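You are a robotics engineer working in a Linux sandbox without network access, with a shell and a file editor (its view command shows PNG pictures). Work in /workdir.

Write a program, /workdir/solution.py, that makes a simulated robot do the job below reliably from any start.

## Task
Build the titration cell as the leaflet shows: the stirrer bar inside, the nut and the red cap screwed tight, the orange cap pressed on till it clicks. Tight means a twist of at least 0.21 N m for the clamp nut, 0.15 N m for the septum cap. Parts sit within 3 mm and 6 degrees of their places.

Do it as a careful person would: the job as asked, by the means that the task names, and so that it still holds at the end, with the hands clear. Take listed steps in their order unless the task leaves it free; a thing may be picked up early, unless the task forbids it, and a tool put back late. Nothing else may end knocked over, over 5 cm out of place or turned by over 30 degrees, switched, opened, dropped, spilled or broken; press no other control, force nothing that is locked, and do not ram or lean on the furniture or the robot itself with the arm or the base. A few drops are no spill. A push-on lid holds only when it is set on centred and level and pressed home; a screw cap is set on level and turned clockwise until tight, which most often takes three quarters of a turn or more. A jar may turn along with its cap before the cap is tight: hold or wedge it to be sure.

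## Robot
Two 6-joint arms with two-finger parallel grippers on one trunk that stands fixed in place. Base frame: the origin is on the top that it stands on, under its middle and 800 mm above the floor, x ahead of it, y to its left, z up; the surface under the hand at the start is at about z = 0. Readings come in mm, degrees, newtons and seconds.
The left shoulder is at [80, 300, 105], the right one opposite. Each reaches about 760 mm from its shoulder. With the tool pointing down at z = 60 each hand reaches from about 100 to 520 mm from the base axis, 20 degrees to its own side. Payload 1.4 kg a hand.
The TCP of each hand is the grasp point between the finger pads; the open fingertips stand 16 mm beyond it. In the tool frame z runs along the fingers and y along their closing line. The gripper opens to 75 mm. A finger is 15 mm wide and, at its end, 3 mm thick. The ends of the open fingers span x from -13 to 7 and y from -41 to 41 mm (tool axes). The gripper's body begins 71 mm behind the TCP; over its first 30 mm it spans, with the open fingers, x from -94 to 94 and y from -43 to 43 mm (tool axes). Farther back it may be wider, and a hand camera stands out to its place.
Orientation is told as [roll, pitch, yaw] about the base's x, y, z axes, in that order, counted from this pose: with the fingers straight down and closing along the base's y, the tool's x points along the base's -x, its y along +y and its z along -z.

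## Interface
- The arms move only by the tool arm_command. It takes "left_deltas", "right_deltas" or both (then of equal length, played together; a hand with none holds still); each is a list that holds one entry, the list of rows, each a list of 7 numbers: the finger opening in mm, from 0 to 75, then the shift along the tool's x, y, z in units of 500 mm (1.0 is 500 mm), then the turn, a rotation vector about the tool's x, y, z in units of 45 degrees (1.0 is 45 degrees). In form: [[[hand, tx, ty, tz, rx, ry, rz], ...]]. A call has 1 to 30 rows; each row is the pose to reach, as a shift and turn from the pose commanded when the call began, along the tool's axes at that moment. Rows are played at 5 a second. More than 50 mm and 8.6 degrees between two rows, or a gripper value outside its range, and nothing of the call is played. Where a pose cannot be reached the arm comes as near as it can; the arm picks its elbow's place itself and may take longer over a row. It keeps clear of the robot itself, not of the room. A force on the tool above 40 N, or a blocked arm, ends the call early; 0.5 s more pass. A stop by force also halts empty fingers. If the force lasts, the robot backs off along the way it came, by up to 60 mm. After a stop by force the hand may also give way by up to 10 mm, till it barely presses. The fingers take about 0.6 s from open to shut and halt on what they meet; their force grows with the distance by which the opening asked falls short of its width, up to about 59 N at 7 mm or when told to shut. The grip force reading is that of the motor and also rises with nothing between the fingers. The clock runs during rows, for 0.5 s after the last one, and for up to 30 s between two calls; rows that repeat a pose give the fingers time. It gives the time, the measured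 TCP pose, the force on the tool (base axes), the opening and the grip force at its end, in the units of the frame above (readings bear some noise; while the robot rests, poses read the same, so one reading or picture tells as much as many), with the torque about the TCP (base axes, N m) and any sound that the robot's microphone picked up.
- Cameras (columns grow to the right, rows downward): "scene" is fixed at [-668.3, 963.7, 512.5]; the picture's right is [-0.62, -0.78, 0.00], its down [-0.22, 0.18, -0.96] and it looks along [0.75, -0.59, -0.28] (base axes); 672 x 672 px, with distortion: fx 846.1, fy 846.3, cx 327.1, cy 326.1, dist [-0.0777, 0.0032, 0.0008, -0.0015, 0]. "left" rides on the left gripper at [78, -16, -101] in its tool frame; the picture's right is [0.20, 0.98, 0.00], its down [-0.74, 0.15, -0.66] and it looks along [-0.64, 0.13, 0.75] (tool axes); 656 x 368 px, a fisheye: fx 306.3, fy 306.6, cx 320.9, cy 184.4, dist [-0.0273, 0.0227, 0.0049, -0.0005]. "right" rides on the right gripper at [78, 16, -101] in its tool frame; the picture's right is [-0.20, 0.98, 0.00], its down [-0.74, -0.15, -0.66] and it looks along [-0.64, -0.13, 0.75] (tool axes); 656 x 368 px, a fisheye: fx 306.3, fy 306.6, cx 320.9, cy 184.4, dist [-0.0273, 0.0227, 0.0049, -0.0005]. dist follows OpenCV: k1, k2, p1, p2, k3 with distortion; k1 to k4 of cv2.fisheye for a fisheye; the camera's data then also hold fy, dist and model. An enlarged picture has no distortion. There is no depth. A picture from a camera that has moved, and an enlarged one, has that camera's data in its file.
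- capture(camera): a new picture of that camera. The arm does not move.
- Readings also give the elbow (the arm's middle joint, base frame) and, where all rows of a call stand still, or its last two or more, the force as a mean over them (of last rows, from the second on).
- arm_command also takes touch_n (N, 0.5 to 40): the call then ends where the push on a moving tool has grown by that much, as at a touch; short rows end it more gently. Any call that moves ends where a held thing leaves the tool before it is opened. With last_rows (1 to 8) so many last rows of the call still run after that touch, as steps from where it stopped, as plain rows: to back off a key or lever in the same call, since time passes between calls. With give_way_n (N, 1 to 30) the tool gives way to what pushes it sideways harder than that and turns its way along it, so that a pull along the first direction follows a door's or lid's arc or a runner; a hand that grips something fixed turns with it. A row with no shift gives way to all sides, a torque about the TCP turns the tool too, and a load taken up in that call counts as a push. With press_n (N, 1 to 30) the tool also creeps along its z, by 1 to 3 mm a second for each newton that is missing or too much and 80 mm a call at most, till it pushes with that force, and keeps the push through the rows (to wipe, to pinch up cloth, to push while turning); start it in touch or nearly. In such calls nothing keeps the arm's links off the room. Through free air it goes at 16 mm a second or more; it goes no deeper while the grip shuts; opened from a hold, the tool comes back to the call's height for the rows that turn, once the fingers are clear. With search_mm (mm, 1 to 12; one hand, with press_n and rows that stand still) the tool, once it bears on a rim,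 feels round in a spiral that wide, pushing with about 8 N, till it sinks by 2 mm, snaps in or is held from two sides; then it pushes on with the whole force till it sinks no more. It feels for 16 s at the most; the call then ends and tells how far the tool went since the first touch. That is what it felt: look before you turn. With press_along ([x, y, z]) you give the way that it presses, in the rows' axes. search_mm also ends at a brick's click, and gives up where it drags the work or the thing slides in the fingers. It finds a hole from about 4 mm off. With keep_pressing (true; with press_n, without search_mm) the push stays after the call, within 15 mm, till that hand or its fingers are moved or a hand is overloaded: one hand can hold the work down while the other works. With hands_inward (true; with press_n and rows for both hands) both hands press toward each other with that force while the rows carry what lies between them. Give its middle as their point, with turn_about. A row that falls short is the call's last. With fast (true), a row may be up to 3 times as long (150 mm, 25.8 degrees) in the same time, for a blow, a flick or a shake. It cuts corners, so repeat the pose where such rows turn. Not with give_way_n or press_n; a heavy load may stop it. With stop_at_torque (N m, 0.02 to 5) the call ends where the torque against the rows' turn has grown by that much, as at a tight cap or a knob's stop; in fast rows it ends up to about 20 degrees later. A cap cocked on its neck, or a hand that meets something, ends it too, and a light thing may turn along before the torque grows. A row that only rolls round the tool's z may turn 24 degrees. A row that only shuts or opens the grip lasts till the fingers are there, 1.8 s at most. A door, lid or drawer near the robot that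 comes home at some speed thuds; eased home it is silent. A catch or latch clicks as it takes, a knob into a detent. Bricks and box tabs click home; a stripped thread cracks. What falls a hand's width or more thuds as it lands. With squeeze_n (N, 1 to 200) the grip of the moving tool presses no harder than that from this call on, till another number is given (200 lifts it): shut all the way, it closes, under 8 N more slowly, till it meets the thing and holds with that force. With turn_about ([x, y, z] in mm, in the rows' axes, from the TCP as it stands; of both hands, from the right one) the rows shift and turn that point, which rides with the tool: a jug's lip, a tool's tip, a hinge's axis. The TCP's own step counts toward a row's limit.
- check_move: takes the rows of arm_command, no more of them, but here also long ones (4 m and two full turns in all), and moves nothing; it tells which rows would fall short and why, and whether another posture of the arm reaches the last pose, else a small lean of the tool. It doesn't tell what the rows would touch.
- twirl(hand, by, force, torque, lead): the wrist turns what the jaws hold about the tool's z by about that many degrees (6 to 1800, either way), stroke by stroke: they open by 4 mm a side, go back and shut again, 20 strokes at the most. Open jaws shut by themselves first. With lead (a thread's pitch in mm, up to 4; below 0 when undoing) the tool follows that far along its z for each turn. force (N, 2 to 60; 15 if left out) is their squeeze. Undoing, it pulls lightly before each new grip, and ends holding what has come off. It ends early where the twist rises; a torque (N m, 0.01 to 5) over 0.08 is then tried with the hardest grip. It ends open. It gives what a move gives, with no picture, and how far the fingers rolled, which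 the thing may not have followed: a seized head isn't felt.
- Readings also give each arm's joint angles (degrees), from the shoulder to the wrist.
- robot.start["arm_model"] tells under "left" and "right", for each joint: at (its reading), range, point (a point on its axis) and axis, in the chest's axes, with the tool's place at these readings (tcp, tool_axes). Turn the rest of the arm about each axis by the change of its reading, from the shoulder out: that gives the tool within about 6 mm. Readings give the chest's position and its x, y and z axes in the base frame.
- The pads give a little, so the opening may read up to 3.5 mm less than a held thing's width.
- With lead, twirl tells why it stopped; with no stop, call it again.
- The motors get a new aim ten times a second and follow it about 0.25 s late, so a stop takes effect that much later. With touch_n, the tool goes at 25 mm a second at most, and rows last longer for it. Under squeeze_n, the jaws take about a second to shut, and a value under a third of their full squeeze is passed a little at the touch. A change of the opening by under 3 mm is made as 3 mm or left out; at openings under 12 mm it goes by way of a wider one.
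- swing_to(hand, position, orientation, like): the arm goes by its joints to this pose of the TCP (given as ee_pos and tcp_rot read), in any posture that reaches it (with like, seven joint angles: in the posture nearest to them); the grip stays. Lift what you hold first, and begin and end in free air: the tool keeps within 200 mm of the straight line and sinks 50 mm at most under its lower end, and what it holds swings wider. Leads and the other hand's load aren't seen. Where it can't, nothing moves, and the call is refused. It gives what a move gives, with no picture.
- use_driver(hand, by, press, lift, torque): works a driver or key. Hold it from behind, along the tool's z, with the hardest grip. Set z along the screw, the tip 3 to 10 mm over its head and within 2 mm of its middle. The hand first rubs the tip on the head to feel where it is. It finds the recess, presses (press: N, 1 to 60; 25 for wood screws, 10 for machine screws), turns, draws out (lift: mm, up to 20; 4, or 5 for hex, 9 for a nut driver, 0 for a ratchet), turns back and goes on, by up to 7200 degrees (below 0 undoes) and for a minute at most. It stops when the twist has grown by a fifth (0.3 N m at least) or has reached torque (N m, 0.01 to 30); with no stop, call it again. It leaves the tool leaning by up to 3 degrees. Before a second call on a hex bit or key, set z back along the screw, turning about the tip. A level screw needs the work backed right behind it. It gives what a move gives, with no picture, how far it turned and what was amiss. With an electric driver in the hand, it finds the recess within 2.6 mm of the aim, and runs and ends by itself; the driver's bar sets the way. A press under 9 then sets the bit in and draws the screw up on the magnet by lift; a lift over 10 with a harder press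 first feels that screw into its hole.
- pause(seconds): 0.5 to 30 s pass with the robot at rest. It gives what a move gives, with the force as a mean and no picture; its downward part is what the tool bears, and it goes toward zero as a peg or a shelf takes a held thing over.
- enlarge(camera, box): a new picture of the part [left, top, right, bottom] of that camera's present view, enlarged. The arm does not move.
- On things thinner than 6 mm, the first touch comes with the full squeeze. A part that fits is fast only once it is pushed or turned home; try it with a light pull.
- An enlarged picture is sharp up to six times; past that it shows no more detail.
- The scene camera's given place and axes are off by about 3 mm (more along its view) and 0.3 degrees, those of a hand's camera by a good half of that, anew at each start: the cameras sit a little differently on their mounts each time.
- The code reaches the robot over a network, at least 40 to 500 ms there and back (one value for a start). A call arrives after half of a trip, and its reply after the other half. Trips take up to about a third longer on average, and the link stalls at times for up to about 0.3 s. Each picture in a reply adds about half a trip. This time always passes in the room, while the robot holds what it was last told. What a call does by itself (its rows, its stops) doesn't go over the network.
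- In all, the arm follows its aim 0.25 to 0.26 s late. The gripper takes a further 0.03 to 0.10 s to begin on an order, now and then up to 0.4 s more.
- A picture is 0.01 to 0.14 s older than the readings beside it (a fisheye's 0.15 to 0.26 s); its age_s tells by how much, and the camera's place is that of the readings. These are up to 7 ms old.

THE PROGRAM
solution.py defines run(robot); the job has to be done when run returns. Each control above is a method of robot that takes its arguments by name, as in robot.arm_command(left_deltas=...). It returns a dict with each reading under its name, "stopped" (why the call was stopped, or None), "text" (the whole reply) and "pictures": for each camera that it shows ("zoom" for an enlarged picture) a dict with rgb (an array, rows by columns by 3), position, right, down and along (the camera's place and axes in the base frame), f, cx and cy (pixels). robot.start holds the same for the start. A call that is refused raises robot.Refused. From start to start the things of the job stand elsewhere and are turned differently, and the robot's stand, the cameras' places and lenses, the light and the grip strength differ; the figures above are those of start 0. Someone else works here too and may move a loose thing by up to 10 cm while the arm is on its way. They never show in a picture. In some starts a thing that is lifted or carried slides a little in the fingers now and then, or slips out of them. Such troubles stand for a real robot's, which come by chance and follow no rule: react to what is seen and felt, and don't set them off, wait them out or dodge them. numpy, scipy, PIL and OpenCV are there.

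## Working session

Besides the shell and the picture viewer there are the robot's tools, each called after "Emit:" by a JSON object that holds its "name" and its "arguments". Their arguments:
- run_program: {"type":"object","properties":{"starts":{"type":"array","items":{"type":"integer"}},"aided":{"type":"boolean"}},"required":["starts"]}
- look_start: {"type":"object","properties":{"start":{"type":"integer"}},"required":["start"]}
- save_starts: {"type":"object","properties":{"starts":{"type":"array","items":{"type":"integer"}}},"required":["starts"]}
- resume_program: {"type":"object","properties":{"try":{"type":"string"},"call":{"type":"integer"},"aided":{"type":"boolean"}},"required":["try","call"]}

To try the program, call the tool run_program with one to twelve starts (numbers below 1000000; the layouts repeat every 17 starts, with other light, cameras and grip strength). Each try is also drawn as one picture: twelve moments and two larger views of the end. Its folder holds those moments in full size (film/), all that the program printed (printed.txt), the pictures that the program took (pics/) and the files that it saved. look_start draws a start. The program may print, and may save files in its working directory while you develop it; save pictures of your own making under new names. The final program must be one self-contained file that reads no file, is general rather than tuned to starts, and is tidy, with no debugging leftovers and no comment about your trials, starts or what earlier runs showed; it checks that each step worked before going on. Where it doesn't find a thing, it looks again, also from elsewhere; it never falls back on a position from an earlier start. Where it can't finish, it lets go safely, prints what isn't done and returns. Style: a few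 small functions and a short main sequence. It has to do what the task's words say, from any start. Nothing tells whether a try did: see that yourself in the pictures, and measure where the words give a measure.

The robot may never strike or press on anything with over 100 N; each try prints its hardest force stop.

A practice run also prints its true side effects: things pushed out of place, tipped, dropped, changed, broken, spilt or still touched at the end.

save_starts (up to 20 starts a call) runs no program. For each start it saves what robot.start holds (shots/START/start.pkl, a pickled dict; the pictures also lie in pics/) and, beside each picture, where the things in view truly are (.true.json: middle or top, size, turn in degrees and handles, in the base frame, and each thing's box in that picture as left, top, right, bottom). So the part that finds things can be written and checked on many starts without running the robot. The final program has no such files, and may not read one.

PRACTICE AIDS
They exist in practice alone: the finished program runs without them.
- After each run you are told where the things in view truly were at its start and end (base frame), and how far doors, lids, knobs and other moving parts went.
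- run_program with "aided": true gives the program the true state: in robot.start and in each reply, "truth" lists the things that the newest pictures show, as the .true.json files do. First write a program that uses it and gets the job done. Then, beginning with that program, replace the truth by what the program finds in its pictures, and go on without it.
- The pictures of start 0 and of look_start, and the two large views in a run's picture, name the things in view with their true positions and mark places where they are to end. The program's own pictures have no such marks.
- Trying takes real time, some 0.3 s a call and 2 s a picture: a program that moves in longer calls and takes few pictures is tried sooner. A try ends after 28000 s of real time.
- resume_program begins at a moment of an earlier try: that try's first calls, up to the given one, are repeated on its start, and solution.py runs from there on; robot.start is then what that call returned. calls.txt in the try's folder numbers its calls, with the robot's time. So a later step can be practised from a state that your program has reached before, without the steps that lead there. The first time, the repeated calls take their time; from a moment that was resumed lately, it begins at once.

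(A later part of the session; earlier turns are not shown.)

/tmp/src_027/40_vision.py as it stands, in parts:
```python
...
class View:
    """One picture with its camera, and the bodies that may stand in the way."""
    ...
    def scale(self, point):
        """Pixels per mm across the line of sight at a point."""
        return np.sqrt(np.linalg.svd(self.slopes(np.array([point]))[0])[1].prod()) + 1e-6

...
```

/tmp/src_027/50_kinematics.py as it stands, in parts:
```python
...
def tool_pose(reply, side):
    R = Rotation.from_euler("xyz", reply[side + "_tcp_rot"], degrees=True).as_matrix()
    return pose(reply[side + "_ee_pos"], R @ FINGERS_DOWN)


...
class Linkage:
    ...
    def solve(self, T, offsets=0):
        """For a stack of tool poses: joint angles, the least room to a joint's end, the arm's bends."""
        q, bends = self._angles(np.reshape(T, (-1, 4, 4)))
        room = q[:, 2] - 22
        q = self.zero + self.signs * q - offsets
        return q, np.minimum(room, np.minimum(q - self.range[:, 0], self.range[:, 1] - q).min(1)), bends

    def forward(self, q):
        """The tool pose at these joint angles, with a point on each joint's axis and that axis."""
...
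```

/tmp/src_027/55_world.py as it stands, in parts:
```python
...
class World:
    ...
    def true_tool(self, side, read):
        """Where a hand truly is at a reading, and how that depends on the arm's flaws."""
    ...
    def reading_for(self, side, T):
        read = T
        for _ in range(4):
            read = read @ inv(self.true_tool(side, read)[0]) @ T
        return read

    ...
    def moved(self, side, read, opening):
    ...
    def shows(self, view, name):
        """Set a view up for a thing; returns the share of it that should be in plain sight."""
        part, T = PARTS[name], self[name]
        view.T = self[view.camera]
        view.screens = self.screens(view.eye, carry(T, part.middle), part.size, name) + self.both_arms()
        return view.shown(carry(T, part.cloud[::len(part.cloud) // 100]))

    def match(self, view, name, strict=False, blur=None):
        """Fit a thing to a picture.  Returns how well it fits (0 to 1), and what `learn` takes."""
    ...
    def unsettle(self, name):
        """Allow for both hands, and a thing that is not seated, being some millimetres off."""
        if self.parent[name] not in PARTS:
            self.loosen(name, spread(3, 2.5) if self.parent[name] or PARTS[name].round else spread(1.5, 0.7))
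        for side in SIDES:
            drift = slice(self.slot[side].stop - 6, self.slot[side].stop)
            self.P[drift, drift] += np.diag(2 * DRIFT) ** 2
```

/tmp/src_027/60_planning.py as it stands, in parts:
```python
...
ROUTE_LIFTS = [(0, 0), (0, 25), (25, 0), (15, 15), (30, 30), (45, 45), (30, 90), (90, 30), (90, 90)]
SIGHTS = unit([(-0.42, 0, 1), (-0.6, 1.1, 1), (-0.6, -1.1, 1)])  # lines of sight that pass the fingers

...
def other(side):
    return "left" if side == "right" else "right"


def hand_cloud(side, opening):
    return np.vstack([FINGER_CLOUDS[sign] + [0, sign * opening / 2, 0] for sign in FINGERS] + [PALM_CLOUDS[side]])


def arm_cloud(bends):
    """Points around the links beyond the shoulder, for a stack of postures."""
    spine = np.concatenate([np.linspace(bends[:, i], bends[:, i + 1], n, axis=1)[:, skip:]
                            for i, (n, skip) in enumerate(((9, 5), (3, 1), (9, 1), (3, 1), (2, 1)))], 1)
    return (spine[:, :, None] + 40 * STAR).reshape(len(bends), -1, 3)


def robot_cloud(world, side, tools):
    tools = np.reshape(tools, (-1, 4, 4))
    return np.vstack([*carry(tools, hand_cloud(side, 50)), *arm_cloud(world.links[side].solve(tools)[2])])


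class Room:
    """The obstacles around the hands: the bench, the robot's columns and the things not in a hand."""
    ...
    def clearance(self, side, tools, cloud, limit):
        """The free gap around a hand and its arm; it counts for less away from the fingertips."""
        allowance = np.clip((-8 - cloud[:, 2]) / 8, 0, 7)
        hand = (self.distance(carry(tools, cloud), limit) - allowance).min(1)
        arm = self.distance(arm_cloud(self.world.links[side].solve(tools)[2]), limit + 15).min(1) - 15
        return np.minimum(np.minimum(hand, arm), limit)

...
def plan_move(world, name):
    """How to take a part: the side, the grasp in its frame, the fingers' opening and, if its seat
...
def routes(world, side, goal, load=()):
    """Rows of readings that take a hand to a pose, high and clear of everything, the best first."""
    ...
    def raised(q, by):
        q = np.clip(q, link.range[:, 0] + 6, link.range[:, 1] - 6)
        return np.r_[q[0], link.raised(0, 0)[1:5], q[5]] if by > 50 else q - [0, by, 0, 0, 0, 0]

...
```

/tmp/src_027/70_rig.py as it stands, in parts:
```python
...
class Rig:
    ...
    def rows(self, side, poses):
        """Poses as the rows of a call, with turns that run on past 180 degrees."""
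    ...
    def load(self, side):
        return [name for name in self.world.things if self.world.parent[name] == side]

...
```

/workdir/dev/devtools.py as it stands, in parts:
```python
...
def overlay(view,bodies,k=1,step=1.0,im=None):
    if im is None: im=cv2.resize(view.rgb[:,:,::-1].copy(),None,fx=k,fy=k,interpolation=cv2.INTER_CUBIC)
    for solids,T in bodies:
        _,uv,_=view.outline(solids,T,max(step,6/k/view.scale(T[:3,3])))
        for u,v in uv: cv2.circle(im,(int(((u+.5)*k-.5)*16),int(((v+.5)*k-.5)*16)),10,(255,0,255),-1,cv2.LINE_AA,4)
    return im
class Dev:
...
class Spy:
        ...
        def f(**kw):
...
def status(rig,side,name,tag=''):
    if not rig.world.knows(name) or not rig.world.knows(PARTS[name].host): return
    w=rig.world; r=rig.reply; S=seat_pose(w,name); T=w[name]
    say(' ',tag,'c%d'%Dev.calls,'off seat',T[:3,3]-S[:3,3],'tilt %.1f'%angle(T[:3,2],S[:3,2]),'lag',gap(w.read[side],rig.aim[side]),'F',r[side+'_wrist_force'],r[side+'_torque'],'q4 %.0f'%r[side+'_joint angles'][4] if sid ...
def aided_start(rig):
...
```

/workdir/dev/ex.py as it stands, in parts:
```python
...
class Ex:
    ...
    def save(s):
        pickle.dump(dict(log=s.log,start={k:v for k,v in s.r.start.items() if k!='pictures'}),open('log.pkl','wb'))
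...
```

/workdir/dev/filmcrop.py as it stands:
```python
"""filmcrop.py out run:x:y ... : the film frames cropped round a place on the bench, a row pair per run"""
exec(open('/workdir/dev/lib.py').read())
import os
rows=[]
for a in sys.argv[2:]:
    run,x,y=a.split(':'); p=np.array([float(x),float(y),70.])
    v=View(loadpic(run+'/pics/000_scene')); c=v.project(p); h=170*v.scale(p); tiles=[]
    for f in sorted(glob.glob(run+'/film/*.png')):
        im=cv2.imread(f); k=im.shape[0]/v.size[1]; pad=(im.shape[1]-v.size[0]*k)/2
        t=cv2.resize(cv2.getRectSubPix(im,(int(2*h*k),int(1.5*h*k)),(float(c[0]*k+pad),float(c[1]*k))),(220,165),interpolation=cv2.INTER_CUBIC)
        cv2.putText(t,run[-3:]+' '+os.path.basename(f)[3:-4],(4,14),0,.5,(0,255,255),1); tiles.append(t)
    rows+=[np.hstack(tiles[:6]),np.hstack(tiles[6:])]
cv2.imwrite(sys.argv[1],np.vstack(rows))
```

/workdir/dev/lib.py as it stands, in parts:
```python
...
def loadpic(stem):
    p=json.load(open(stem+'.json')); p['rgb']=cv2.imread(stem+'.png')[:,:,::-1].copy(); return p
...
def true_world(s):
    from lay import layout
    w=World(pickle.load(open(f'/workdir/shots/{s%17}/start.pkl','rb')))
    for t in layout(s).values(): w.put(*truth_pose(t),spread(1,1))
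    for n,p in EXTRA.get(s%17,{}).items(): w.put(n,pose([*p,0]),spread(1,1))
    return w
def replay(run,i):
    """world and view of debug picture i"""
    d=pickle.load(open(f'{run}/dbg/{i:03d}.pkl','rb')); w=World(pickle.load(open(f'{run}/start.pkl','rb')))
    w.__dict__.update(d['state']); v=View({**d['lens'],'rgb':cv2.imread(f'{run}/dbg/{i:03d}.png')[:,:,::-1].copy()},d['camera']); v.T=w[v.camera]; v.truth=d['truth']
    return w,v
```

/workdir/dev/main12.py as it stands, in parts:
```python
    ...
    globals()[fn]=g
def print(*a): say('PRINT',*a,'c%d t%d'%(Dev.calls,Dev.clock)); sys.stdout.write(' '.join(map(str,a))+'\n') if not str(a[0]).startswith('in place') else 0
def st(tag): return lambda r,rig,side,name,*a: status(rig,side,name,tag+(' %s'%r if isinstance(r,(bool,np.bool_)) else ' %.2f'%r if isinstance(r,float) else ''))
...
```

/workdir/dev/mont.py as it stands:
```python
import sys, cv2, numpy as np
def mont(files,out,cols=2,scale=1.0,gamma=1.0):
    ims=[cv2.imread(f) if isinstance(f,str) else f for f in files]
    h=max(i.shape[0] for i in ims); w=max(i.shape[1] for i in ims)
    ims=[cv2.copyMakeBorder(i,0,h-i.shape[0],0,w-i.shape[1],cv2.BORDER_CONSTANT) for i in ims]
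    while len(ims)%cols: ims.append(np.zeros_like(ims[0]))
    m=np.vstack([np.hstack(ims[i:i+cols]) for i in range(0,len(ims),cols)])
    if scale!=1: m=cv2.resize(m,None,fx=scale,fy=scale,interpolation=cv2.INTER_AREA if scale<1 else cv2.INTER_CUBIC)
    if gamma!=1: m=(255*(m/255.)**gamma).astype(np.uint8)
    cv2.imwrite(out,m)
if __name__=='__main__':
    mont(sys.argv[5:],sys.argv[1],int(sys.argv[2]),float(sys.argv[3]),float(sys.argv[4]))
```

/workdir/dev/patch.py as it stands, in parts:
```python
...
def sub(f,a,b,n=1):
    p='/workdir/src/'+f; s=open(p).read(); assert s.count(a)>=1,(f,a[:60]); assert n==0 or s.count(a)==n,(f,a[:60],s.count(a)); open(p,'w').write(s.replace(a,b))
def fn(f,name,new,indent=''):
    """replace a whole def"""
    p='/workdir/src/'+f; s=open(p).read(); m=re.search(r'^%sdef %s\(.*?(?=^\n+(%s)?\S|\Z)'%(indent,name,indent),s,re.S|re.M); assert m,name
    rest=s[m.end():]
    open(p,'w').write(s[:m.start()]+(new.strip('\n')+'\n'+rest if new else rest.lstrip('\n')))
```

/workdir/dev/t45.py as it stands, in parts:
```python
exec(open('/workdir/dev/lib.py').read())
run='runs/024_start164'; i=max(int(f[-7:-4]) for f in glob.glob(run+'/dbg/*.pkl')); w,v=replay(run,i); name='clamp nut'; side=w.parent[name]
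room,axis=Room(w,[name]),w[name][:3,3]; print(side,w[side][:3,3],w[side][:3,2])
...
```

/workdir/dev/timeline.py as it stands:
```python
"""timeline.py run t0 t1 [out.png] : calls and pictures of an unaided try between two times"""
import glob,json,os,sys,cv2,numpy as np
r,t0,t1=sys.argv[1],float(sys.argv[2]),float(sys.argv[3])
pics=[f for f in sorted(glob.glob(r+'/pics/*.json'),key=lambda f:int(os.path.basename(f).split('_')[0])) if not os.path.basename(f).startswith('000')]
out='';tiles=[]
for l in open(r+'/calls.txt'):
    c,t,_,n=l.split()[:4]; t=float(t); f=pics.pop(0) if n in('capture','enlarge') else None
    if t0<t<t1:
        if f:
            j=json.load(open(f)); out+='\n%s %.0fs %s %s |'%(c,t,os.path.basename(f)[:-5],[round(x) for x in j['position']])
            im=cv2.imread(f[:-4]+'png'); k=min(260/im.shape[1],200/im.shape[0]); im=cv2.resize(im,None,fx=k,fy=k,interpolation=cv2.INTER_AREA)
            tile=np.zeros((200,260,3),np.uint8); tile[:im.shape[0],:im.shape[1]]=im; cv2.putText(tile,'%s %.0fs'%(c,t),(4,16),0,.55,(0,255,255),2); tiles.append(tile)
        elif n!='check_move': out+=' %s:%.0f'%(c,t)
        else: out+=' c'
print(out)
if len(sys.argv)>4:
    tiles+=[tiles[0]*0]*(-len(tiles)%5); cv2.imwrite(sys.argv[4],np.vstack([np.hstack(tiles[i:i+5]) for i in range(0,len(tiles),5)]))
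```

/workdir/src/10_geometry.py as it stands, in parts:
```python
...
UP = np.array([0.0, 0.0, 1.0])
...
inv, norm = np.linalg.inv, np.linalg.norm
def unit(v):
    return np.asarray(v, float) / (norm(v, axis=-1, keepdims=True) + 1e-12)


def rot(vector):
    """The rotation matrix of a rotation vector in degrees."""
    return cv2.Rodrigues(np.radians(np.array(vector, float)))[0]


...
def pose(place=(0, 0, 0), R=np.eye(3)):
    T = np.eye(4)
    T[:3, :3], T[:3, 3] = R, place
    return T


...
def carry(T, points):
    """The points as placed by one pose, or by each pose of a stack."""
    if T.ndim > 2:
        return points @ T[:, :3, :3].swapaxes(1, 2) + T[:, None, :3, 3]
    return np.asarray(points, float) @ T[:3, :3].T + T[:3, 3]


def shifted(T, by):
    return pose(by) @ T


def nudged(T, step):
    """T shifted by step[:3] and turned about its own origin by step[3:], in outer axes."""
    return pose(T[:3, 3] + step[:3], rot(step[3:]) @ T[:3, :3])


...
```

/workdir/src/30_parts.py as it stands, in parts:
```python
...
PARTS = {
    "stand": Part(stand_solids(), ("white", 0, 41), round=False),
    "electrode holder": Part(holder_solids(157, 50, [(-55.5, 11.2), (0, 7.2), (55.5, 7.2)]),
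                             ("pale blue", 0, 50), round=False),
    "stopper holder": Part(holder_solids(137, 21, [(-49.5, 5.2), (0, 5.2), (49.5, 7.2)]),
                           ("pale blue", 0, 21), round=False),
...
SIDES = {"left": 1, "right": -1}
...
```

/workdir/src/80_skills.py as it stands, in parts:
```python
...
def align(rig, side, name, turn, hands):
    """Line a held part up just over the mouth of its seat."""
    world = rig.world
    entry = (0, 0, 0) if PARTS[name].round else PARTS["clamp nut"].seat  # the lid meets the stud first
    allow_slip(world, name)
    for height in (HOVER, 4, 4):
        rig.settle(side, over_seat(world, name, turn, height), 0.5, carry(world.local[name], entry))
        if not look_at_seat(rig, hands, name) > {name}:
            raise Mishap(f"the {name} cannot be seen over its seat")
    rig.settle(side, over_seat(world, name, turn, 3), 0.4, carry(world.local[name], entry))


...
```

```bash
cd /workdir && cat > dev/t49.py <<'EOF'
exec(open('/workdir/dev/lib.py').read())
run=sys.argv[1]; a,b=int(sys.argv[2]),int(sys.argv[3])
def trace(run):
    with open(run+'/trace.pkl','rb') as f:
        while True:
            try: yield pickle.load(f)
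            except EOFError: return
np.set_printoptions(precision=0,suppress=True,linewidth=200)
if __name__=='__main__':
  for c,kw,r in trace(run):
    if a<=c<=b:
        side=[s for s in SIDES if s+'_deltas' in kw][0]; rows=np.array(kw[side+'_deltas'][0])
        st=[t for t in r.get('truth',[]) if t['name']=='titration stand']
        print(c,side[0],len(rows),'t%.0f'%r['clock'],np.array(r[side+'_ee_pos']),np.array(r[side+'_tcp_rot']),'q',np.array(r[side+'_joint angles']),'F',np.array(r[side+'_wrist_force']),st and (st[0]['centre'][:2],st[0]['yaw']),(r['stopped'] or '')[:30])
EOF
python3 dev/t49.py runs/030_start309 700 744
```

```text
700 r 2 t1316 [373. -97. 150.] [ -1. -21.  32.] q [34. 13.  0. 85. 62. 92.  2.] F [ 1. -0.  1.] ([413.0, -133.0], 46.0) 
701 r 4 t1318 [373. -97. 150.] [ -0. -21.  30.] q [33. 12.  0. 85. 61. 92.  4.] F [2. 2. 1.] ([413.0, -133.0], 46.0) 
702 r 9 t1320 [ 370. -100.  188.] [ -1. -22.  29.] q [33. 13.  0. 76. 70. 92.  4.] F [-2. -1. -2.] ([413.0, -133.0], 46.0) 
705 r 21 t1330 [ 228. -493.  257.] [-28.  -9.  32.] q [-39. -20.   0.  96.  76.  91. -69.] F [2. 0. 1.] ([413.0, -133.0], 46.0) 
706 l 4 t1331 [232. 496. 251.] [ 27. -10. -32.] q [-40. -20.   0.  96.  75.  90. -70.] F [ 0. -1.  1.] ([413.0, -133.0], 46.0) 
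716 r 18 t1337 [ -21. -547.  253.] [-27.  -9. -27.] q [-99. -20.   0.  96.  76.  90. -70.] F [ 0. -1.  0.] ([413.0, -133.0], 46.0) 
719 l 30 t1344 [487.  39. 177.] [ 26. -38. -72.] q [ 34.  19.   0.  80.  36.  90. -29.] F [-0.  2. -1.] ([413.0, -133.0], 46.0) 
720 l 26 t1351 [ 283. -294.  186.] [ 33. -66. -90.] q [ 75.  37.   0.  68.   6. 108.  -6.] F [1. 7. 6.] ([290.0, -297.0], 102.0) stopped in row 26 (left hand):
721 l 9 t1353 [ 369. -194.  134.] [ 16. -50. -82.] q [ 58.  34.   0.  72.  22.  87. -15.] F [-1.  1.  0.] ([286.0, -281.0], 102.0) 
723 l 30 t1363 [464. 213. 321.] [ 44. -40. -73.] q [ 16.  -4.   0.  81.  46.  89. -40.] F [ 2. -1.  2.] ([286.0, -281.0], 102.0) 
724 l 24 t1368 [230. 495. 258.] [ 29.  -9. -32.] q [-39. -20.   0.  95.  75.  92. -69.] F [-0. -1. -1.] ([286.0, -281.0], 102.0) 
725 r 4 t1370 [ -21. -547.  253.] [-27.  -9. -27.] q [-99. -20.   0.  96.  76.  90. -70.] F [-0. -0.  0.] ([286.0, -281.0], 102.0) 
733 l 18 t1375 [-24. 546. 257.] [28. -9. 28.] q [-100.  -20.    0.   95.   76.   90.  -70.] F [-1.  0. -0.] ([286.0, -281.0], 102.0) 
738 l 17 t1383 [226. 495. 252.] [ 27. -10. -32.] q [-40. -20.   0.  96.  76.  90. -70.] F [-1. -0. -2.] ([286.0, -281.0], 102.0) 
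739 r 4 t1384 [ -21. -547.  253.] [-27.  -9. -27.] q [-99. -20.   0.  96.  76.  90. -70.] F [0. 0. 0.] ([286.0, -281.0], 102.0) 
741 r 30 t1392 [ 195. -342.   92.] [ -3. -21.  80.] q [ -25.  -30.    0.  133.   79.   69. -105.] F [2. 0. 1.] ([286.0, -281.0], 102.0) 
742 r 4 t1393 [ 167. -317.   66.] [  3. -26.  78.] q [ -26.  -32.    0.  141.   81.   65. -106.] F [ 1. -0.  0.] ([286.0, -281.0], 102.0) 
```

```bash
cd /workdir && cat > dev/t50.py <<'EOF'
import sys; sys.argv=['',"runs/030_start309",0,0]
exec(open('/workdir/dev/t49.py').read().split("if __name__")[0])
w,v=replay(run,203); print(w.parent['clamp nut'])
w.local['clamp nut']=pose(PARTS['clamp nut'].seat)
for c,kw,r in trace(run):
    if 702<=c<=716:
        for h in SIDES: w.moved(h,tool_pose(r,h),r[h+'_opening'])
name='septum'; side,held,op,stop=plan_move(w,name); goal=shifted(w[name]@held,UP*40); print(side,goal[:3,3],goal[:3,2]*100,op)
link,room=w.links[side],Room(w); cloud=hand_cloud(side,w.opening[side])[::4]
other_arm = cKDTree(robot_cloud(w, other(side), w[other(side)]))
for reads in routes(w,side,goal):
    tools=np.array([w.true_tool(side,r)[0] for r in reads]); body=np.hstack([carry(tools, cloud), arm_cloud(link.solve(tools)[2])])
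    print(len(reads),'room',room.clearance(side,tools,cloud,35)[::2]); print('   apart',(other_arm.query(body, distance_upper_bound=70)[0].min(1).clip(0, 70) - 25)[::2]); print('   z',tools[::2,2,3])
EOF
python3 dev/t50.py
```

```text
lid
left [ 172. -302.   63.] [ 14. -78. -62.] 21
40 room [35. 35. 35. 35. 35. 35. 35. 35. 35. 35. 35. 35. 35. 35. 35. 35. 35. 35. 35. 14.]
   apart [45. 45. 45. 45. 45. 45. 45. 45. 45. 45. 45. 45. 45. 45. 45. 45. 45. 27.  0. 21.]
   z [243. 272. 298. 302. 305. 306. 306. 305. 302. 299. 293. 287. 280. 271. 261. 250. 238. 225. 180. 102.]
32 room [35. 35. 35. 35. 35. 35. 35. 34. 25. 35. 35. 17.  0. 11. 35. 35.]
   apart [45. 45. 45. 45. 45. 45. 45. 45. 45. 45. 45. 45. 45. 45. 45. 45.]
   z [243. 240. 236. 230. 223. 215. 206. 195. 183. 170. 156. 141. 125. 108.  90.  72.]
49 room [35. 35. 35. 35. 35. 35. 35. 35. 35. 35. 35. 35. 35. 35. 35. 35. 35. 35. 35. 35. 35. 35. 35. 20.  8.]
   apart [45. 45. 45. 45. 45. 45. 45. 45. 45. 45. 45. 45. 45. 45. 45. 45. 45. 45. 45. 45. 28. 20.  5. 28. 24.]
   z [243. 245. 244. 243. 242. 241. 240. 239. 238. 237. 237. 236. 236. 235. 235. 235. 235. 229. 219. 204. 184. 159. 131.  99.  63.]
```

```bash
cd /workdir && cat > dev/t51.py <<'EOF'
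import sys; sys.argv=['',"",0,0]
exec(open('/workdir/dev/t49.py').read().split("if __name__")[0])
import os
def cams(r): return [(os.path.basename(f)[:-5],np.array(json.load(open(f))['position'])) for f in sorted(glob.glob(r+'/pics/*.json'),key=lambda f:int(os.path.basename(f).split('_')[0])) if not os.path.basename(f).startswith('000')]
for s in (313,312,307):
    A,B=cams(f'runs/029_start{s}'),cams(f'runs/030_start{s}')
    d=[norm(a[1]-b[1]) for a,b in zip(A,B)]; k=next(i for i,x in enumerate(d) if x>4)
    print(s,'same camera places (max %.1f mm) up to picture'%max(d[:k]),A[k-1],'then',A[k],B[k])
    # things that moved in the aided try
    last={}
    for c,kw,r in trace(f'runs/030_start{s}'):
        for t in r.get('truth',[]):
            p=np.array(t['centre']); n=t['name']
            if n in last and norm(p[:2]-last[n][:2])>20 and abs(p[2]-last[n][2])<12 and p[2]<70 and min(norm(np.array(r[h+'_ee_pos'])-p) for h in SIDES)>60: print('   aided: moved',c,'t%.0f'%r['clock'],n,last[n],p)
            last[n]=p
EOF
python3 dev/t51.py; for s in 312 307; do python3 dev/timeline.py runs/029_start$s 160 215 | grep -o '^[0-9]* [0-9]*s [0-9]*_zoom.*\]' | head -5; done
```

```text
313 same camera places (max 2.7 mm) up to picture ('100_right', array([ 283., -461.,  361.])) then ('106_zoom', array([178., 226., 259.])) ('106_zoom', array([172., 271., 258.]))
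312 same camera places (max 3.3 mm) up to picture ('116_zoom', array([139., -91., 248.])) then ('120_zoom', array([ 301., -298.,  249.])) ('121_zoom', array([ 291., -466.,  236.]))
307 same camera places (max 3.0 mm) up to picture ('196_zoom', array([279., 459., 363.])) then ('202_right', array([ 256., -219.,  323.])) ('198_zoom', array([279., 461., 363.]))
85 212s 110_zoom [171, 172, 260]
85 192s 109_zoom [142, 186, 263]
91 209s 116_zoom [30, -162, 248]
```

```bash
cd /workdir && cat > dev/t52.py <<'EOF'
exec(open('/workdir/dev/t51.py').read().split("for s in")[0])
def uniq(L): return [x for i,x in enumerate(L) if i==0 or norm(x[1]-L[i-1][1])>1]
for s in (312,307):
    A,B=uniq(cams(f'runs/029_start{s}')),uniq(cams(f'runs/030_start{s}'))
    k=next(i for i,(a,b) in enumerate(zip(A,B)) if norm(a[1]-b[1])>4)
    print(s,k)
    for a,b in list(zip(A,B))[k-3:k+(3 if s==312 else 17)]: print('  ',a[0],a[1],'|',b[0],b[1])
EOF
python3 dev/t52.py; python3 dev/timeline.py runs/029_start312 205 250 /tmp/t312.png | cut -c1-100; python3 dev/timeline.py runs/029_start315 235 385 /tmp/t315.png >/dev/null; python3 dev/filmcrop.py /tmp/fb.png runs/029_start307:170:-40
```

```text
312 22
   104_right [ 278. -463.  363.] | 105_right [ 279. -463.  363.]
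   110_zoom [171. 172. 260.] | 112_zoom [171. 174. 260.]
   116_zoom [139. -91. 248.] | 118_zoom [140. -90. 249.]
   120_zoom [ 301. -298.  249.] | 121_zoom [ 291. -466.  236.]
   124_zoom [ 293. -466.  230.] | 125_zoom [  53. -340.  215.]
   127_zoom [  54. -342.  215.] | 130_left [254. 221. 327.]
307 48
   292_zoom [ 213. -151.  121.] | 295_zoom [ 213. -151.  120.]
   295_zoom [ 212. -152.  155.] | 298_zoom [ 212. -152.  154.]
   299_zoom [272. 239. 241.] | 301_zoom [271. 238. 243.]
   310_zoom [ 213. -151.  164.] | 311_zoom [ 130. -107.  220.]
   327_zoom [  27. -161.  251.] | 315_zoom [271. 238. 243.]
   330_zoom [ 241. -263.  202.] | 316_zoom [ 125. -112.  198.]
   334_left [254. 219. 327.] | 323_zoom [271. 238. 243.]
   337_left [161.  55. 357.] | 324_zoom [ 130. -105.  216.]
   340_left [100.   9. 377.] | 343_zoom [159. 185. 130.]
   345_left [294. 344. 340.] | 347_zoom [159. 186. 105.]
   348_left [279. 459. 362.] | 349_zoom [159. 185.  92.]
   355_right [ 259. -219.  322.] | 357_zoom [152. 188. 126.]
   358_right [162. -57. 355.] | 360_zoom [ 212. -202.  259.]
   361_right [104. -13. 376.] | 370_zoom [279. 102. 222.]
   365_zoom [ 117. -273.  251.] | 377_zoom [ 212. -201.  259.]
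   369_zoom [ 232. -386.  233.] | 378_zoom [278. 105. 216.]
   372_zoom [  51. -286.  215.] | 384_zoom [ 212. -201.  260.]
   375_right [ 150. -230.  253.] | 385_zoom [279. 104. 217.]
   379_zoom [ 244. -363.  223.] | 396_zoom [ 212. -200.  260.]
   383_zoom [ 255. -235.  166.] | 397_zoom [278. 103. 190.]
 c 84:212
85 212s 110_zoom [171, 172, 260] | c 87:219 c 89:228
90 229s 116_zoom [139, -91, 248] | c 92:240
93 241s 120_zoom [301, -298, 249] | c 95:249
96 249s 124_zoom [293, -466, 230] |
```

View /tmp/fb.png

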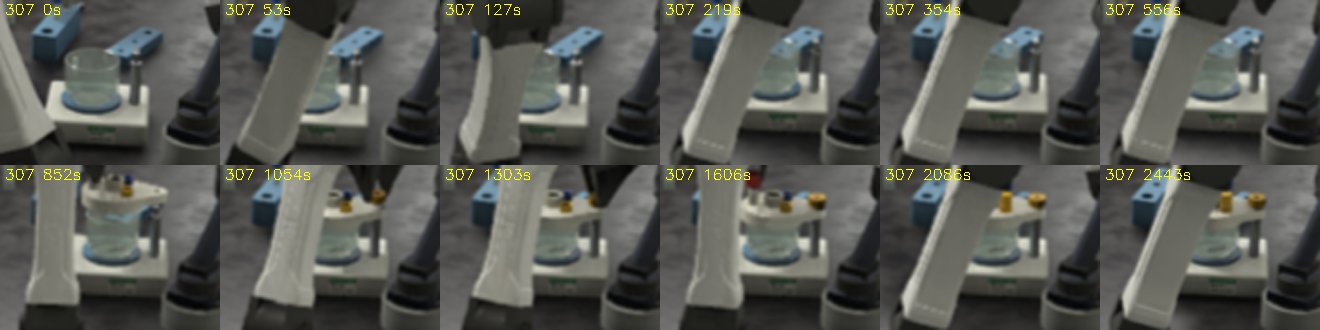

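```bash
cd /workdir && python3 dev/timeline.py runs/029_start307 185 260 /tmp/ta.png | cut -c1-80 | tr '\n' ' '; python3 dev/timeline.py runs/029_start307 490 600 /tmp/tb.png | cut -c1-60 | tr '\n' ' '; python3 -c "
import cv2,numpy as np
a,b=cv2.imread('/tmp/ta.png'),cv2.imread('/tmp/tb.png'); cv2.imwrite('/tmp/t307.png',np.vstack([a[:400],b[:600]]))"; grep -n ' stand ' runs/030_start307/log.txt | head -24 | cut -c1-60 | tr '\n' ';'
```

```text
 c 84:192 85 192s 109_zoom [142, 186, 263] | c 87:198 c 89:208 90:209 91 209s 116_zoom [30, -162, 248] | c 93:219 94 219s 119_zoom [235, -387, 236] | c 96:225 97 226s 123_zoom [48, -288, 214] | c 99:233 100:235 101 235s 128_left [254, 219, 326] | 102 236s 129_zoom [254, 219, 326] | 103 237s 130_zoom [254, 219, 326] | 104 239s 131_zoom [254, 219, 326] | 105 239s 132_zoom [254, 219, 326] | 106 240s 133_zoom [254, 219, 326] | 107 241s 134_zoom [254, 219, 326] | 108 242s 135_zoom [254, 219, 326] | 109 243s 136_zoom [254, 219, 326] | c 111:248 112 248s 140_left [160, 54, 358] | 113 249s 141_zoom [160, 54, 358] | 114 250s 142_zoom [160, 54, 358] | 115 251s 143_zoom [160, 54, 358] | 116 252s 144_zoom [160, 54, 358] | 117 253s 145_zoom [160, 54, 358] | 118 254s 146_zoom [160, 54, 358] | 119 255s 147_zoom [160, 54, 358] | 120 256s 148_zoom [160, 54, 358] | 121 257s 149_zoom [160, 54, 358] | 122 258s 150_zoom [160, 54, 358] | 123 259s 151_zoom [160, 54, 358] | 124 260s 152_zoom [160, 54, 358] |  c 258:495 259 496s 299_zoom [272, 239, 241] | 260:498 261:501 c 263:50 269 524s 310_zoom [213, -151, 164] | 270:525 271:527 272:528 285 557s 327_zoom [27, -161, 251] | c 287:564 288 564s 330_zoom [241, -263, 202] | c 290:573 291:575 292 575s 334_left [254, 219, 327] | c 294:580 295 580s 337_left [161, 55, 357] | c 297:584 298 584s 340_left [100, 9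, 377] | c 300:592 301:597 302 598s 345_left [294, 344, 340] | c 2:  i3 stand FOUND [201. -11.  21.] [173.0, -11.0, 67.0];4:  p4 l stand 0.68 [-0.7 -1.9 -4.1  0.2 -0.3  0.1] chi 2 es;7:  p8 r stand 0.68 [ 11.8 -10.3  -1.5  -0.3   0.4  -2.5] ch;8:  p9 r stand 0.64 [ 1.9  2.7 -3.5 -0.5  0.4 -0.7] chi 4 es;12:  p13 l stand 0.68 [-0.9 -0.7  0.6 -0.2  0.3  0. ] chi 1 ;14:  p14 l stand 0.69 [-0.6 -2.4 -2.6  0.  -0.1 -0. ] chi 1 ;18:  p18 r stand 0.69 [-0.1  0.7  0.7  0.2  0.1  0.1] chi 1 ;19:  p19 r stand 0.64 [ 0.7  2.  -1.5 -0.1  0.1 -0.3] chi 1 ;24:  p22 r stand 0.65 [ 4.3  2.2  3.9  0.3 -0.1 -0.2] chi 11;25:inspect stand True c91;34:  p48 l stand 0.66 [-0.2 -0.4  0.3 -0.2  0.2 -0. ] chi 1 ;37:  p59 l stand 0.76 [-0.5 -2.9 -2.4 -0.  -0.1  0.1] chi 1 ;47:  p96 r stand 0.69 [-0.8  0.3  1.   0.1  0.1 -0. ] chi 1 ;48:  p101 r stand 0.64 [-0.6  1.9 -0.9  0.1  0.1 -0.1] chi 1;79:  p121 l stand 0.71 [-1.4 -4.   0.4 -0.6 -0.2 -0.6] chi 8;81:  p122 l stand 0.74 [-0.6 -2.2 -1.2 -0.1 -0.  -0.1] chi 2;84:  p123 r stand 0.75 [ 1.6  1.7  5.6  0.9 -0.1 -0.3] chi 8;87:  p124 l stand 0.67 [-1.4  1.  -3.1  0.2 -0.2 -0.4] chi 1;90:  p125 r stand 0.78 [-1.3  0.9 -0.5  0.2  0.3 -0.1] chi 1;92:  p126 l stand 0.74 [-1.3 -3.4  1.1 -0.4  0.   0.1] chi 2;95:  p127 r stand 0.77 [ 0.7 -0.7 -0.1 -0.   0.1 -0.1] chi 0;98:let go stirrer bar stand c290;108:  p132 r stand 0.70 [-1.  -0.3  2.1  0.3  0.1  0.2] chi ;110:  p133 r stand 0.72 [-0.3  0.7 -0.   0.1  0.1 -0.1] chi ;
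```

View /tmp/t307.png

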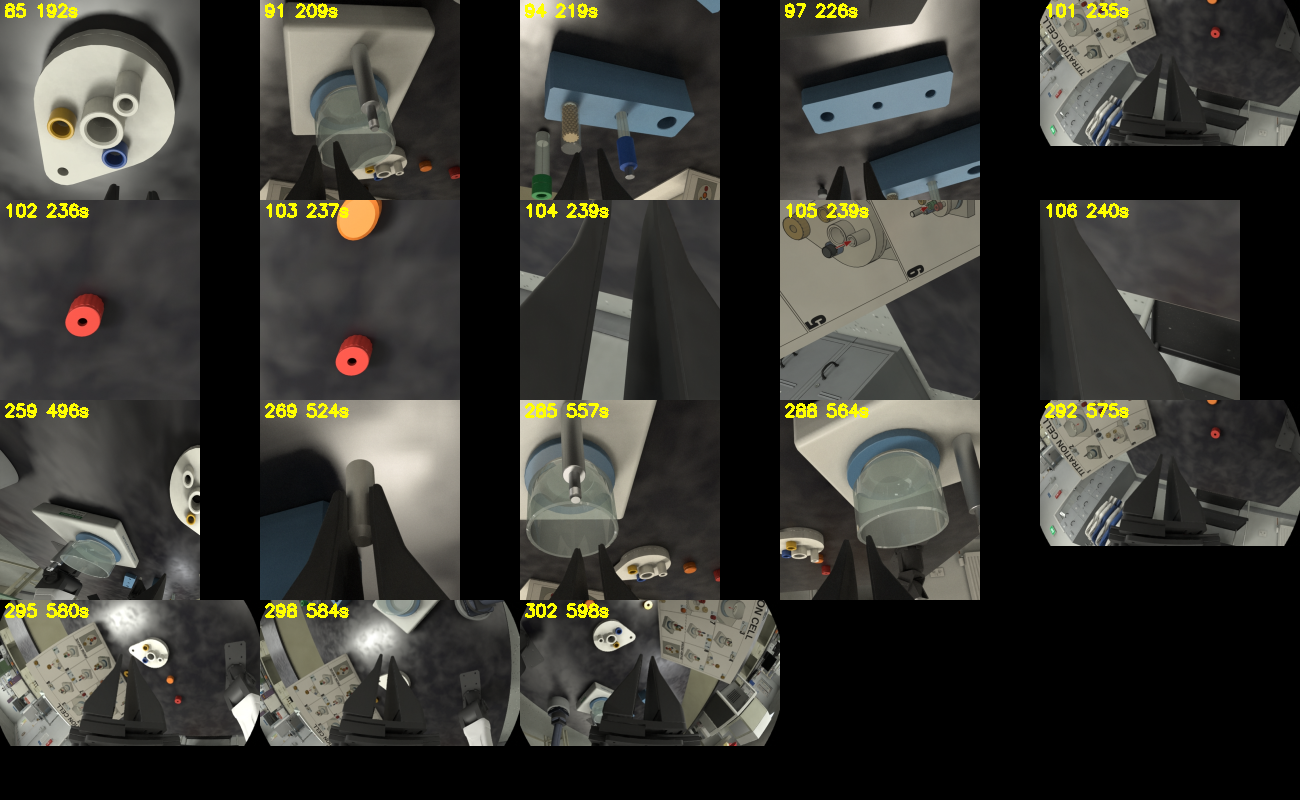

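```bash
cd /workdir && cat > dev/t53.py <<'EOF'
exec(open('/workdir/dev/lib.py').read())
import re,copy,random
random.seed(int(sys.argv[1])); rng=np.random.default_rng(int(sys.argv[1]))
items=[]
for r in sorted(glob.glob('runs/02[56]_*')+glob.glob('runs/030_start31*')):
    ids=sorted({int(m) for m in re.findall(r'^  p(\d+) . stand ',open(r+'/log.txt').read(),re.M)})
    items+=[(r,i) for i in ids if i>20]
random.shuffle(items); out=[]
for r,i in items[:130]:
    w,v=replay(r,i); sh=w.shows(v,'stand'); lid=w.parent.get('lid')=='stand'
    if sh<0.4: continue
    row=[sh,lid,v.scale(w['stand'][:3,3])]+[w.match(v,'stand',s)[0] for s in (False,True)]
    a=rng.uniform(0,6.28); d=rng.uniform(45,100); w.local['stand']=shifted(w.local['stand'],(d*np.cos(a),d*np.sin(a),0))
    row.append(w.shows(v,'stand'))
    for s in (False,True):
        P=w.P.copy(); m=w.match(v,'stand',s)[0]; w.unsettle('stand'); row.append(max(m,w.match(v,'stand',s)[0])); w.P=P
    out.append(row)
np.save(f'/tmp/t53_{sys.argv[1]}.npy',np.array(out,float))
EOF
(timeout 560 python3 dev/t53.py 1 & timeout 560 python3 dev/t53.py 2; wait); python3 - <<'EOF'
import numpy as np
np.set_printoptions(precision=2,suppress=True)
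A=np.vstack([np.load(f'/tmp/t53_{k}.npy') for k in (1,2)]); print(len(A))
for lid in (0,1):
    for lo,hi in ((.4,.6),(.6,1.1)):
        t=A[(A[:,1]==lid)&(A[:,0]>=lo)&(A[:,0]<hi)]; f=A[(A[:,1]==lid)&(A[:,5]>=lo)&(A[:,5]<hi)]
        if len(t) and len(f): print('lid',lid,'shown',lo,len(t),'true loose',np.percentile(t[:,3],[0,5,50]),'strict',np.percentile(t[:,4],[0,5,50]),'| false',len(f),'loose',np.percentile(f[:,6],[50,95,100]),'strict',np.percentile(f[:,7],[50,95,100]))
EOF
```

```text
Traceback (most recent call last):
  File "<stdin>", line 3, in <module>
FileNotFoundError: [Errno 2] No such file or directory: '/tmp/t53_1.npy'
```

```bash
cd /workdir && sed -i 's/items\[:130\]/items[:150]/; s/^    out.append(row)/    out.append(row); np.save(f"\/tmp\/t53_{sys.argv[1]}.npy",np.array(out,float))/' dev/t53.py && cat > dev/t53b.py <<'EOF'
import numpy as np
np.set_printoptions(precision=2,suppress=True)
A=np.vstack([np.load(f'/tmp/t53_{k}.npy') for k in (1,2)]); print(len(A))
for lid in (0,1):
    for lo,hi in ((.4,.6),(.6,1.1)):
        t=A[(A[:,1]==lid)&(A[:,0]>=lo)&(A[:,0]<hi)]; f=A[(A[:,1]==lid)&(A[:,5]>=lo)&(A[:,5]<hi)]
        if len(t) and len(f): print('lid',lid,'shown',lo,len(t),'true loose',np.percentile(t[:,3],[0,5,50]),'strict',np.percentile(t[:,4],[0,5,50]),'| false',len(f),'loose',np.percentile(f[:,6],[50,95,100]),'strict',np.percentile(f[:,7],[50,95,100]))
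EOF
export OMP_NUM_THREADS=1 OPENBLAS_NUM_THREADS=1; (timeout 540 python3 dev/t53.py 1 & timeout 540 python3 dev/t53.py 2; wait); python3 dev/t53b.py
```

```text
300
lid 0 shown 0.4 42 true loose [0.29 0.63 0.77] strict [0.19 0.58 0.73] | false 32 loose [0.18 0.33 0.38] strict [0.16 0.25 0.29]
lid 0 shown 0.6 105 true loose [0.59 0.64 0.72] strict [0.51 0.58 0.69] | false 89 loose [0.22 0.31 0.38] strict [0.19 0.28 0.33]
lid 1 shown 0.4 46 true loose [0.69 0.7  0.72] strict [0.59 0.62 0.7 ] | false 35 loose [0.18 0.32 0.38] strict [0.16 0.26 0.33]
lid 1 shown 0.6 107 true loose [0.54 0.6  0.7 ] strict [0.46 0.51 0.61] | false 84 loose [0.24 0.34 0.42] strict [0.2  0.29 0.36]
```

```bash
cd /workdir && cat > dev/t54.py <<'EOF'
exec(open('/workdir/dev/lib.py').read())
w,v0=replay('runs/030_start307',22); p=loadpic('runs/029_start307/pics/116_zoom'); v=View(p,v0.camera)
print(v0.lens['position'],p['position'],p['f'],v0.lens['f'],p['cx'],v0.lens['cx'])
for s in (True,False):
    sh,les=w.match(v,'stand',s); print('strict',s,'%.2f'%sh,les[2],'shown %.2f'%w.shows(v,'stand'))
    P=w.P.copy(); w.unsettle('stand'); sh,les=w.match(v,'stand',s); print('   unsettled %.2f'%sh,les[2]); w.P=P
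im=overlay(v,[(PARTS['stand'].solids,nudged(w['stand'],les[2]))]); cv2.imwrite('/tmp/o.png',np.hstack([cv2.resize(im,(500,500)),cv2.resize(v0.rgb[:,:,::-1],(500,500))]))
EOF
python3 dev/t54.py
```

```text
[  28.8 -162.1  248.2] [29.7, -162.1, 247.9] 792.8 798.9 225.5 228.4
strict True 0.58 [ 4.31  3.26  5.52  0.52 -0.39 -0.06] shown 0.96
   unsettled 0.63 [ 4.31  3.27  5.52  0.52 -0.39 -0.06]
strict False 0.66 [ 4.31  3.26  5.52  0.52 -0.39 -0.06] shown 0.96
   unsettled 0.72 [ 4.31  3.27  5.52  0.52 -0.39 -0.06]
```

View /tmp/o.png

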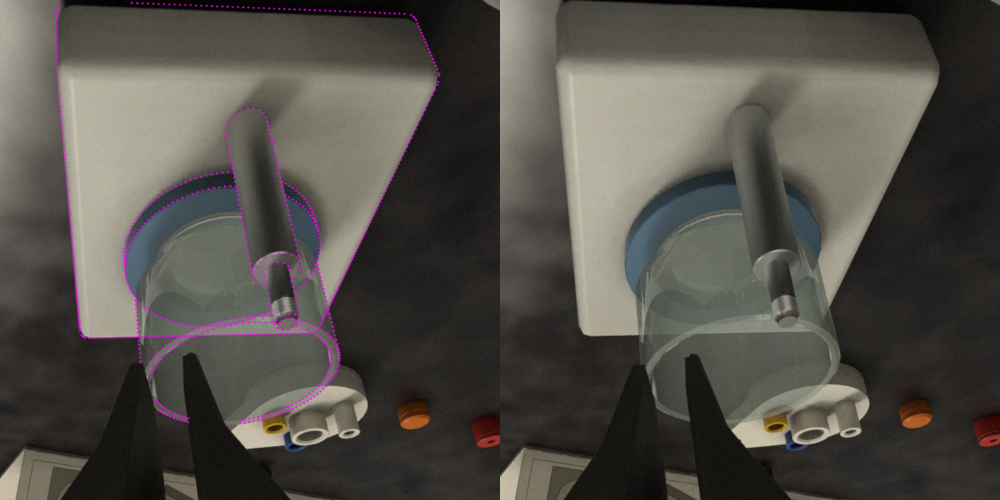

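```bash
cd /workdir && cat > dev/t55.py <<'EOF'
"""true clearance of every travel of an aided try, from the rows played and the flaws as last estimated"""
import sys; args=sys.argv[1:]; sys.argv=['',"",0,0]
exec(open('/workdir/dev/t49.py').read().split("if __name__")[0])
def clearances(run,upto=10**9):
    n=max(int(f[-7:-4]) for f in glob.glob(run+'/dbg/*.pkl')); w,v=replay(run,min(n,150))
    tree=cKDTree(carry(w['stand'],PARTS['stand'].cloud)); start=pickle.load(open(run+'/start.pkl','rb')); prev=start
    for h in SIDES: w.flaws[h][-6:]=0
    for c,kw,r in trace(run):
        side=[s for s in SIDES if s+'_deltas' in kw][0]; rows=np.array(kw[side+'_deltas'][0]); T0=tool_pose(prev,side); prev=r
        if c>upto: break
        if len(rows)<6: continue
        tools=np.array([w.true_tool(side,T0@pose(x[1:4]*500,rot(x[4:]*45)))[0] for x in rows])
        d=tree.query(carry(tools,hand_cloud(side,rows[0,0])))[0].min(); a=tree.query(arm_cloud(w.links[side].solve(tools)[2]))[0].min()
        yield c,side[0],r['clock'],d,a
for s in (307,312,313): print(s,*['c%d%s t%.0f:%.0f/%.0f'%x for x in clearances(f'runs/030_start{s}',104) if x[0]>78],sep='  ')
EOF
python3 dev/t55.py
```

```text
307  c79r t176:238/270  c82r t181:320/254  c84l t192:166/265  c87l t198:182/279  c89r t208:60/201  c93r t219:64/202  c96r t226:216/269  c99l t234:267/281  c100l t236:268/295
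312  c79r t195:167/286  c82r t202:237/331  c84l t213:196/272  c87l t221:214/292  c89r t230:81/220  c92r t241:59/192  c95r t250:254/316  c98l t258:345/423  c99l t261:331/436
313  c79r t163:284/382  c82r t168:382/402  c84l t178:175/261  c87l t186:73/214  c90l t193:76/221  c92r t202:214/315  c95r t208:231/327  c98r t215:257/328  c101l t223:238/327  c102l t224:223/338
```

```bash
cd /workdir
python3 - <<'EOF'
exec(open('/workdir/dev/patch.py').read())
fn('60_planning.py','routes','''
def joint_path(link, ends, lifts):
    """Closely spaced readings between two postures, by way of postures raised at the shoulder or wholly."""
    inner = np.clip(ends, link.range[:, 0] + 6, link.range[:, 1] - 6)
    high = [np.r_[q[0], link.raised(0, 0)[1:5], q[5]] if by > 50 else q - [0, by, 0, 0, 0, 0]
            for q, by in zip(inner, lifts)]
    stops = [ends[0], *high, ends[1]]
    steps = [np.linspace(a, b, FINE * int(np.max(abs(b - a) * [1, 1, 1, 0.7, 0.7, 0.5]) / 4 + 1) + 1)[1:]
             for a, b in zip(stops, stops[1:]) if norm(b - a) > 0]
    return np.array([link.forward(q)[0] for q in np.vstack([ends[0], *steps])])


def keeps_clear(tools, gaps):
    """Whether a route's gaps to the things are wide all along, and narrow only where it begins or ends so."""
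    least = [gaps[end] - 3 + 0.1 * norm(tools[:, :3, 3] - tools[end, :3, 3], axis=1) for end in (0, -1)]
    return (gaps > np.minimum(np.min(least, 0), 15)).all()


def routes(world, side, goal, load=()):
    """Rows of readings that take a hand to a pose, high and clear of everything, the best first."""
    link, room, ways = world.links[side], Room(world), []
    other_arm = cKDTree(robot_cloud(world, other(side), world[other(side)]))
    cloud = np.vstack([hand_cloud(side, world.opening[side])[::4], *load])
    ends = link.solve(np.array([world.read[side], world.reading_for(side, goal)]))[0]
    truly = world[side] @ inv(world.read[side]), goal @ inv(world.reading_for(side, goal))
    for lifts in ROUTE_LIFTS:
        reads = joint_path(link, ends, lifts)
        tools = np.where(np.arange(len(reads))[:, None, None] < len(reads) / 2, *truly) @ reads
        gaps = room.clearance(side, tools, cloud, 35)
        if keeps_clear(tools, gaps):
            reads, tools, gaps = reads[::FINE], tools[::FINE], gaps[::FINE]
            body = np.hstack([carry(tools, cloud), arm_cloud(link.solve(tools)[2])])
            apart = other_arm.query(body, distance_upper_bound=70)[0].min(1).clip(0, 70) - 25
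            off_axis = norm((carry(reads, link.crank[None])[:, 0] - link.base)[:, :2], axis=1) - 55
            cramped = max(min(10, *off_axis[[0, -1]] - 1) - off_axis.min(), min(10, apart[0] + 7) - apart.min(), 0)
            moves, low = np.diff(tools[:, :3, 3], axis=0), body[1:, :, 2].min(1) < 140
            narrow = (35 - np.minimum.reduce([gaps, off_axis, apart])).sum()
            ways.append((cramped, norm(moves, axis=1).sum() + 4 * norm(moves[low, :2], axis=1).sum() + 3 * narrow, reads))
    return [reads for cramped, _, reads in sorted(ways, key=lambda way: way[:2])[:4] if cramped < 10]
''')
sub('60_planning.py',"SIGHTS = unit(","FINE = 3  # at how many poses a route is checked for each one that is commanded\nSIGHTS = unit(")
EOF
python3 dev/t50.py; cat > dev/t56.py <<'EOF'
"""dry run that logs each travel's least gap, and how many routes there were"""
src=open('/workdir/dev/t18.py').read().replace("run(f)","")
exec(src)
_routes=routes; stats=[]
def routes(w,side,goal,load=()):
    t=time.time(); r=_routes(w,side,goal,load); stats.append((len(r),time.time()-t))
    if not r: builtins.print('  none',Dev.name if hasattr(Dev,'name') else '',side,w[side][:3,3],goal[:3,3],sys._getframe(2).f_code.co_name,sys._getframe(3).f_code.co_name)
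    return r
run(f); n=np.array(stats)
builtins.print(s,'in place',open('log.txt').read().count('in place'),'travels',len(n),'by count',np.bincount(n[:,0].astype(int)),'time %.2f'%n[:,1].mean(),flush=True)
EOF
export OMP_NUM_THREADS=1 OPENBLAS_NUM_THREADS=1; (for s in 3 11; do python3 dev/t56.py /workdir/dev/main12.py $s 2>&1 | grep -v -E 'Warning|_mean|ret =|tight:|clicked:' & done; wait)
```

```text
lid
left [ 172. -302.   63.] [ 14. -78. -62.] 21
40 room [35. 35. 35. 35. 35. 35. 35. 35. 35. 35. 35. 35. 35. 35. 35. 35. 35. 35. 35. 14.]
   apart [45. 45. 45. 45. 45. 45. 45. 45. 45. 45. 45. 45. 45. 45. 45. 45. 45. 27.  0. 21.]
   z [243. 272. 298. 302. 305. 306. 306. 305. 302. 299. 293. 287. 280. 271. 261. 250. 238. 225. 180. 102.]
49 room [35. 35. 35. 35. 35. 35. 35. 35. 35. 35. 35. 35. 35. 35. 35. 35. 35. 35. 35. 35. 35. 35. 35. 20.  8.]
   apart [45. 45. 45. 45. 45. 45. 45. 45. 45. 45. 45. 45. 45. 45. 45. 45. 45. 45. 45. 45. 28. 20.  5. 28. 24.]
   z [243. 245. 244. 243. 242. 241. 240. 239. 238. 237. 237. 236. 236. 235. 235. 235. 235. 229. 219. 204. 184. 159. 131.  99.  63.]
  none green electrode left [229.21 496.05 254.24] [193.51 -62.39 216.12] post_watcher bring
3 in place 10 travels 45 by count [ 1  0  1  1 42] time 1.00
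  none green electrode right [333.     3.09 142.37] [179.56 -98.23 258.47] bring g
  none green electrode right [333.     3.09 142.37] [179.56 -98.23 258.47] reach bring
  none green electrode right [333.     3.09 142.37] [179.56 -98.23 258.47] reach bring
  none green electrode right [333.     3.09 142.37] [179.56 -98.23 258.47] reach bring
the green electrode cannot be brought over its seat
  none green electrode left [-229.03  202.37  142.93] [229.37 495.92 254.07] park visit
  none green electrode left [-229.03  202.37  142.93] [229.37 495.92 254.07] park visit
  none green electrode left [229.37 495.91 254.08] [-289.21  218.09  142.92] visit search
the green electrode is lost; not done: green electrode, drying tube, orange cap
11 in place 7 travels 101 by count [ 7  3  5 13 73] time 1.04
```

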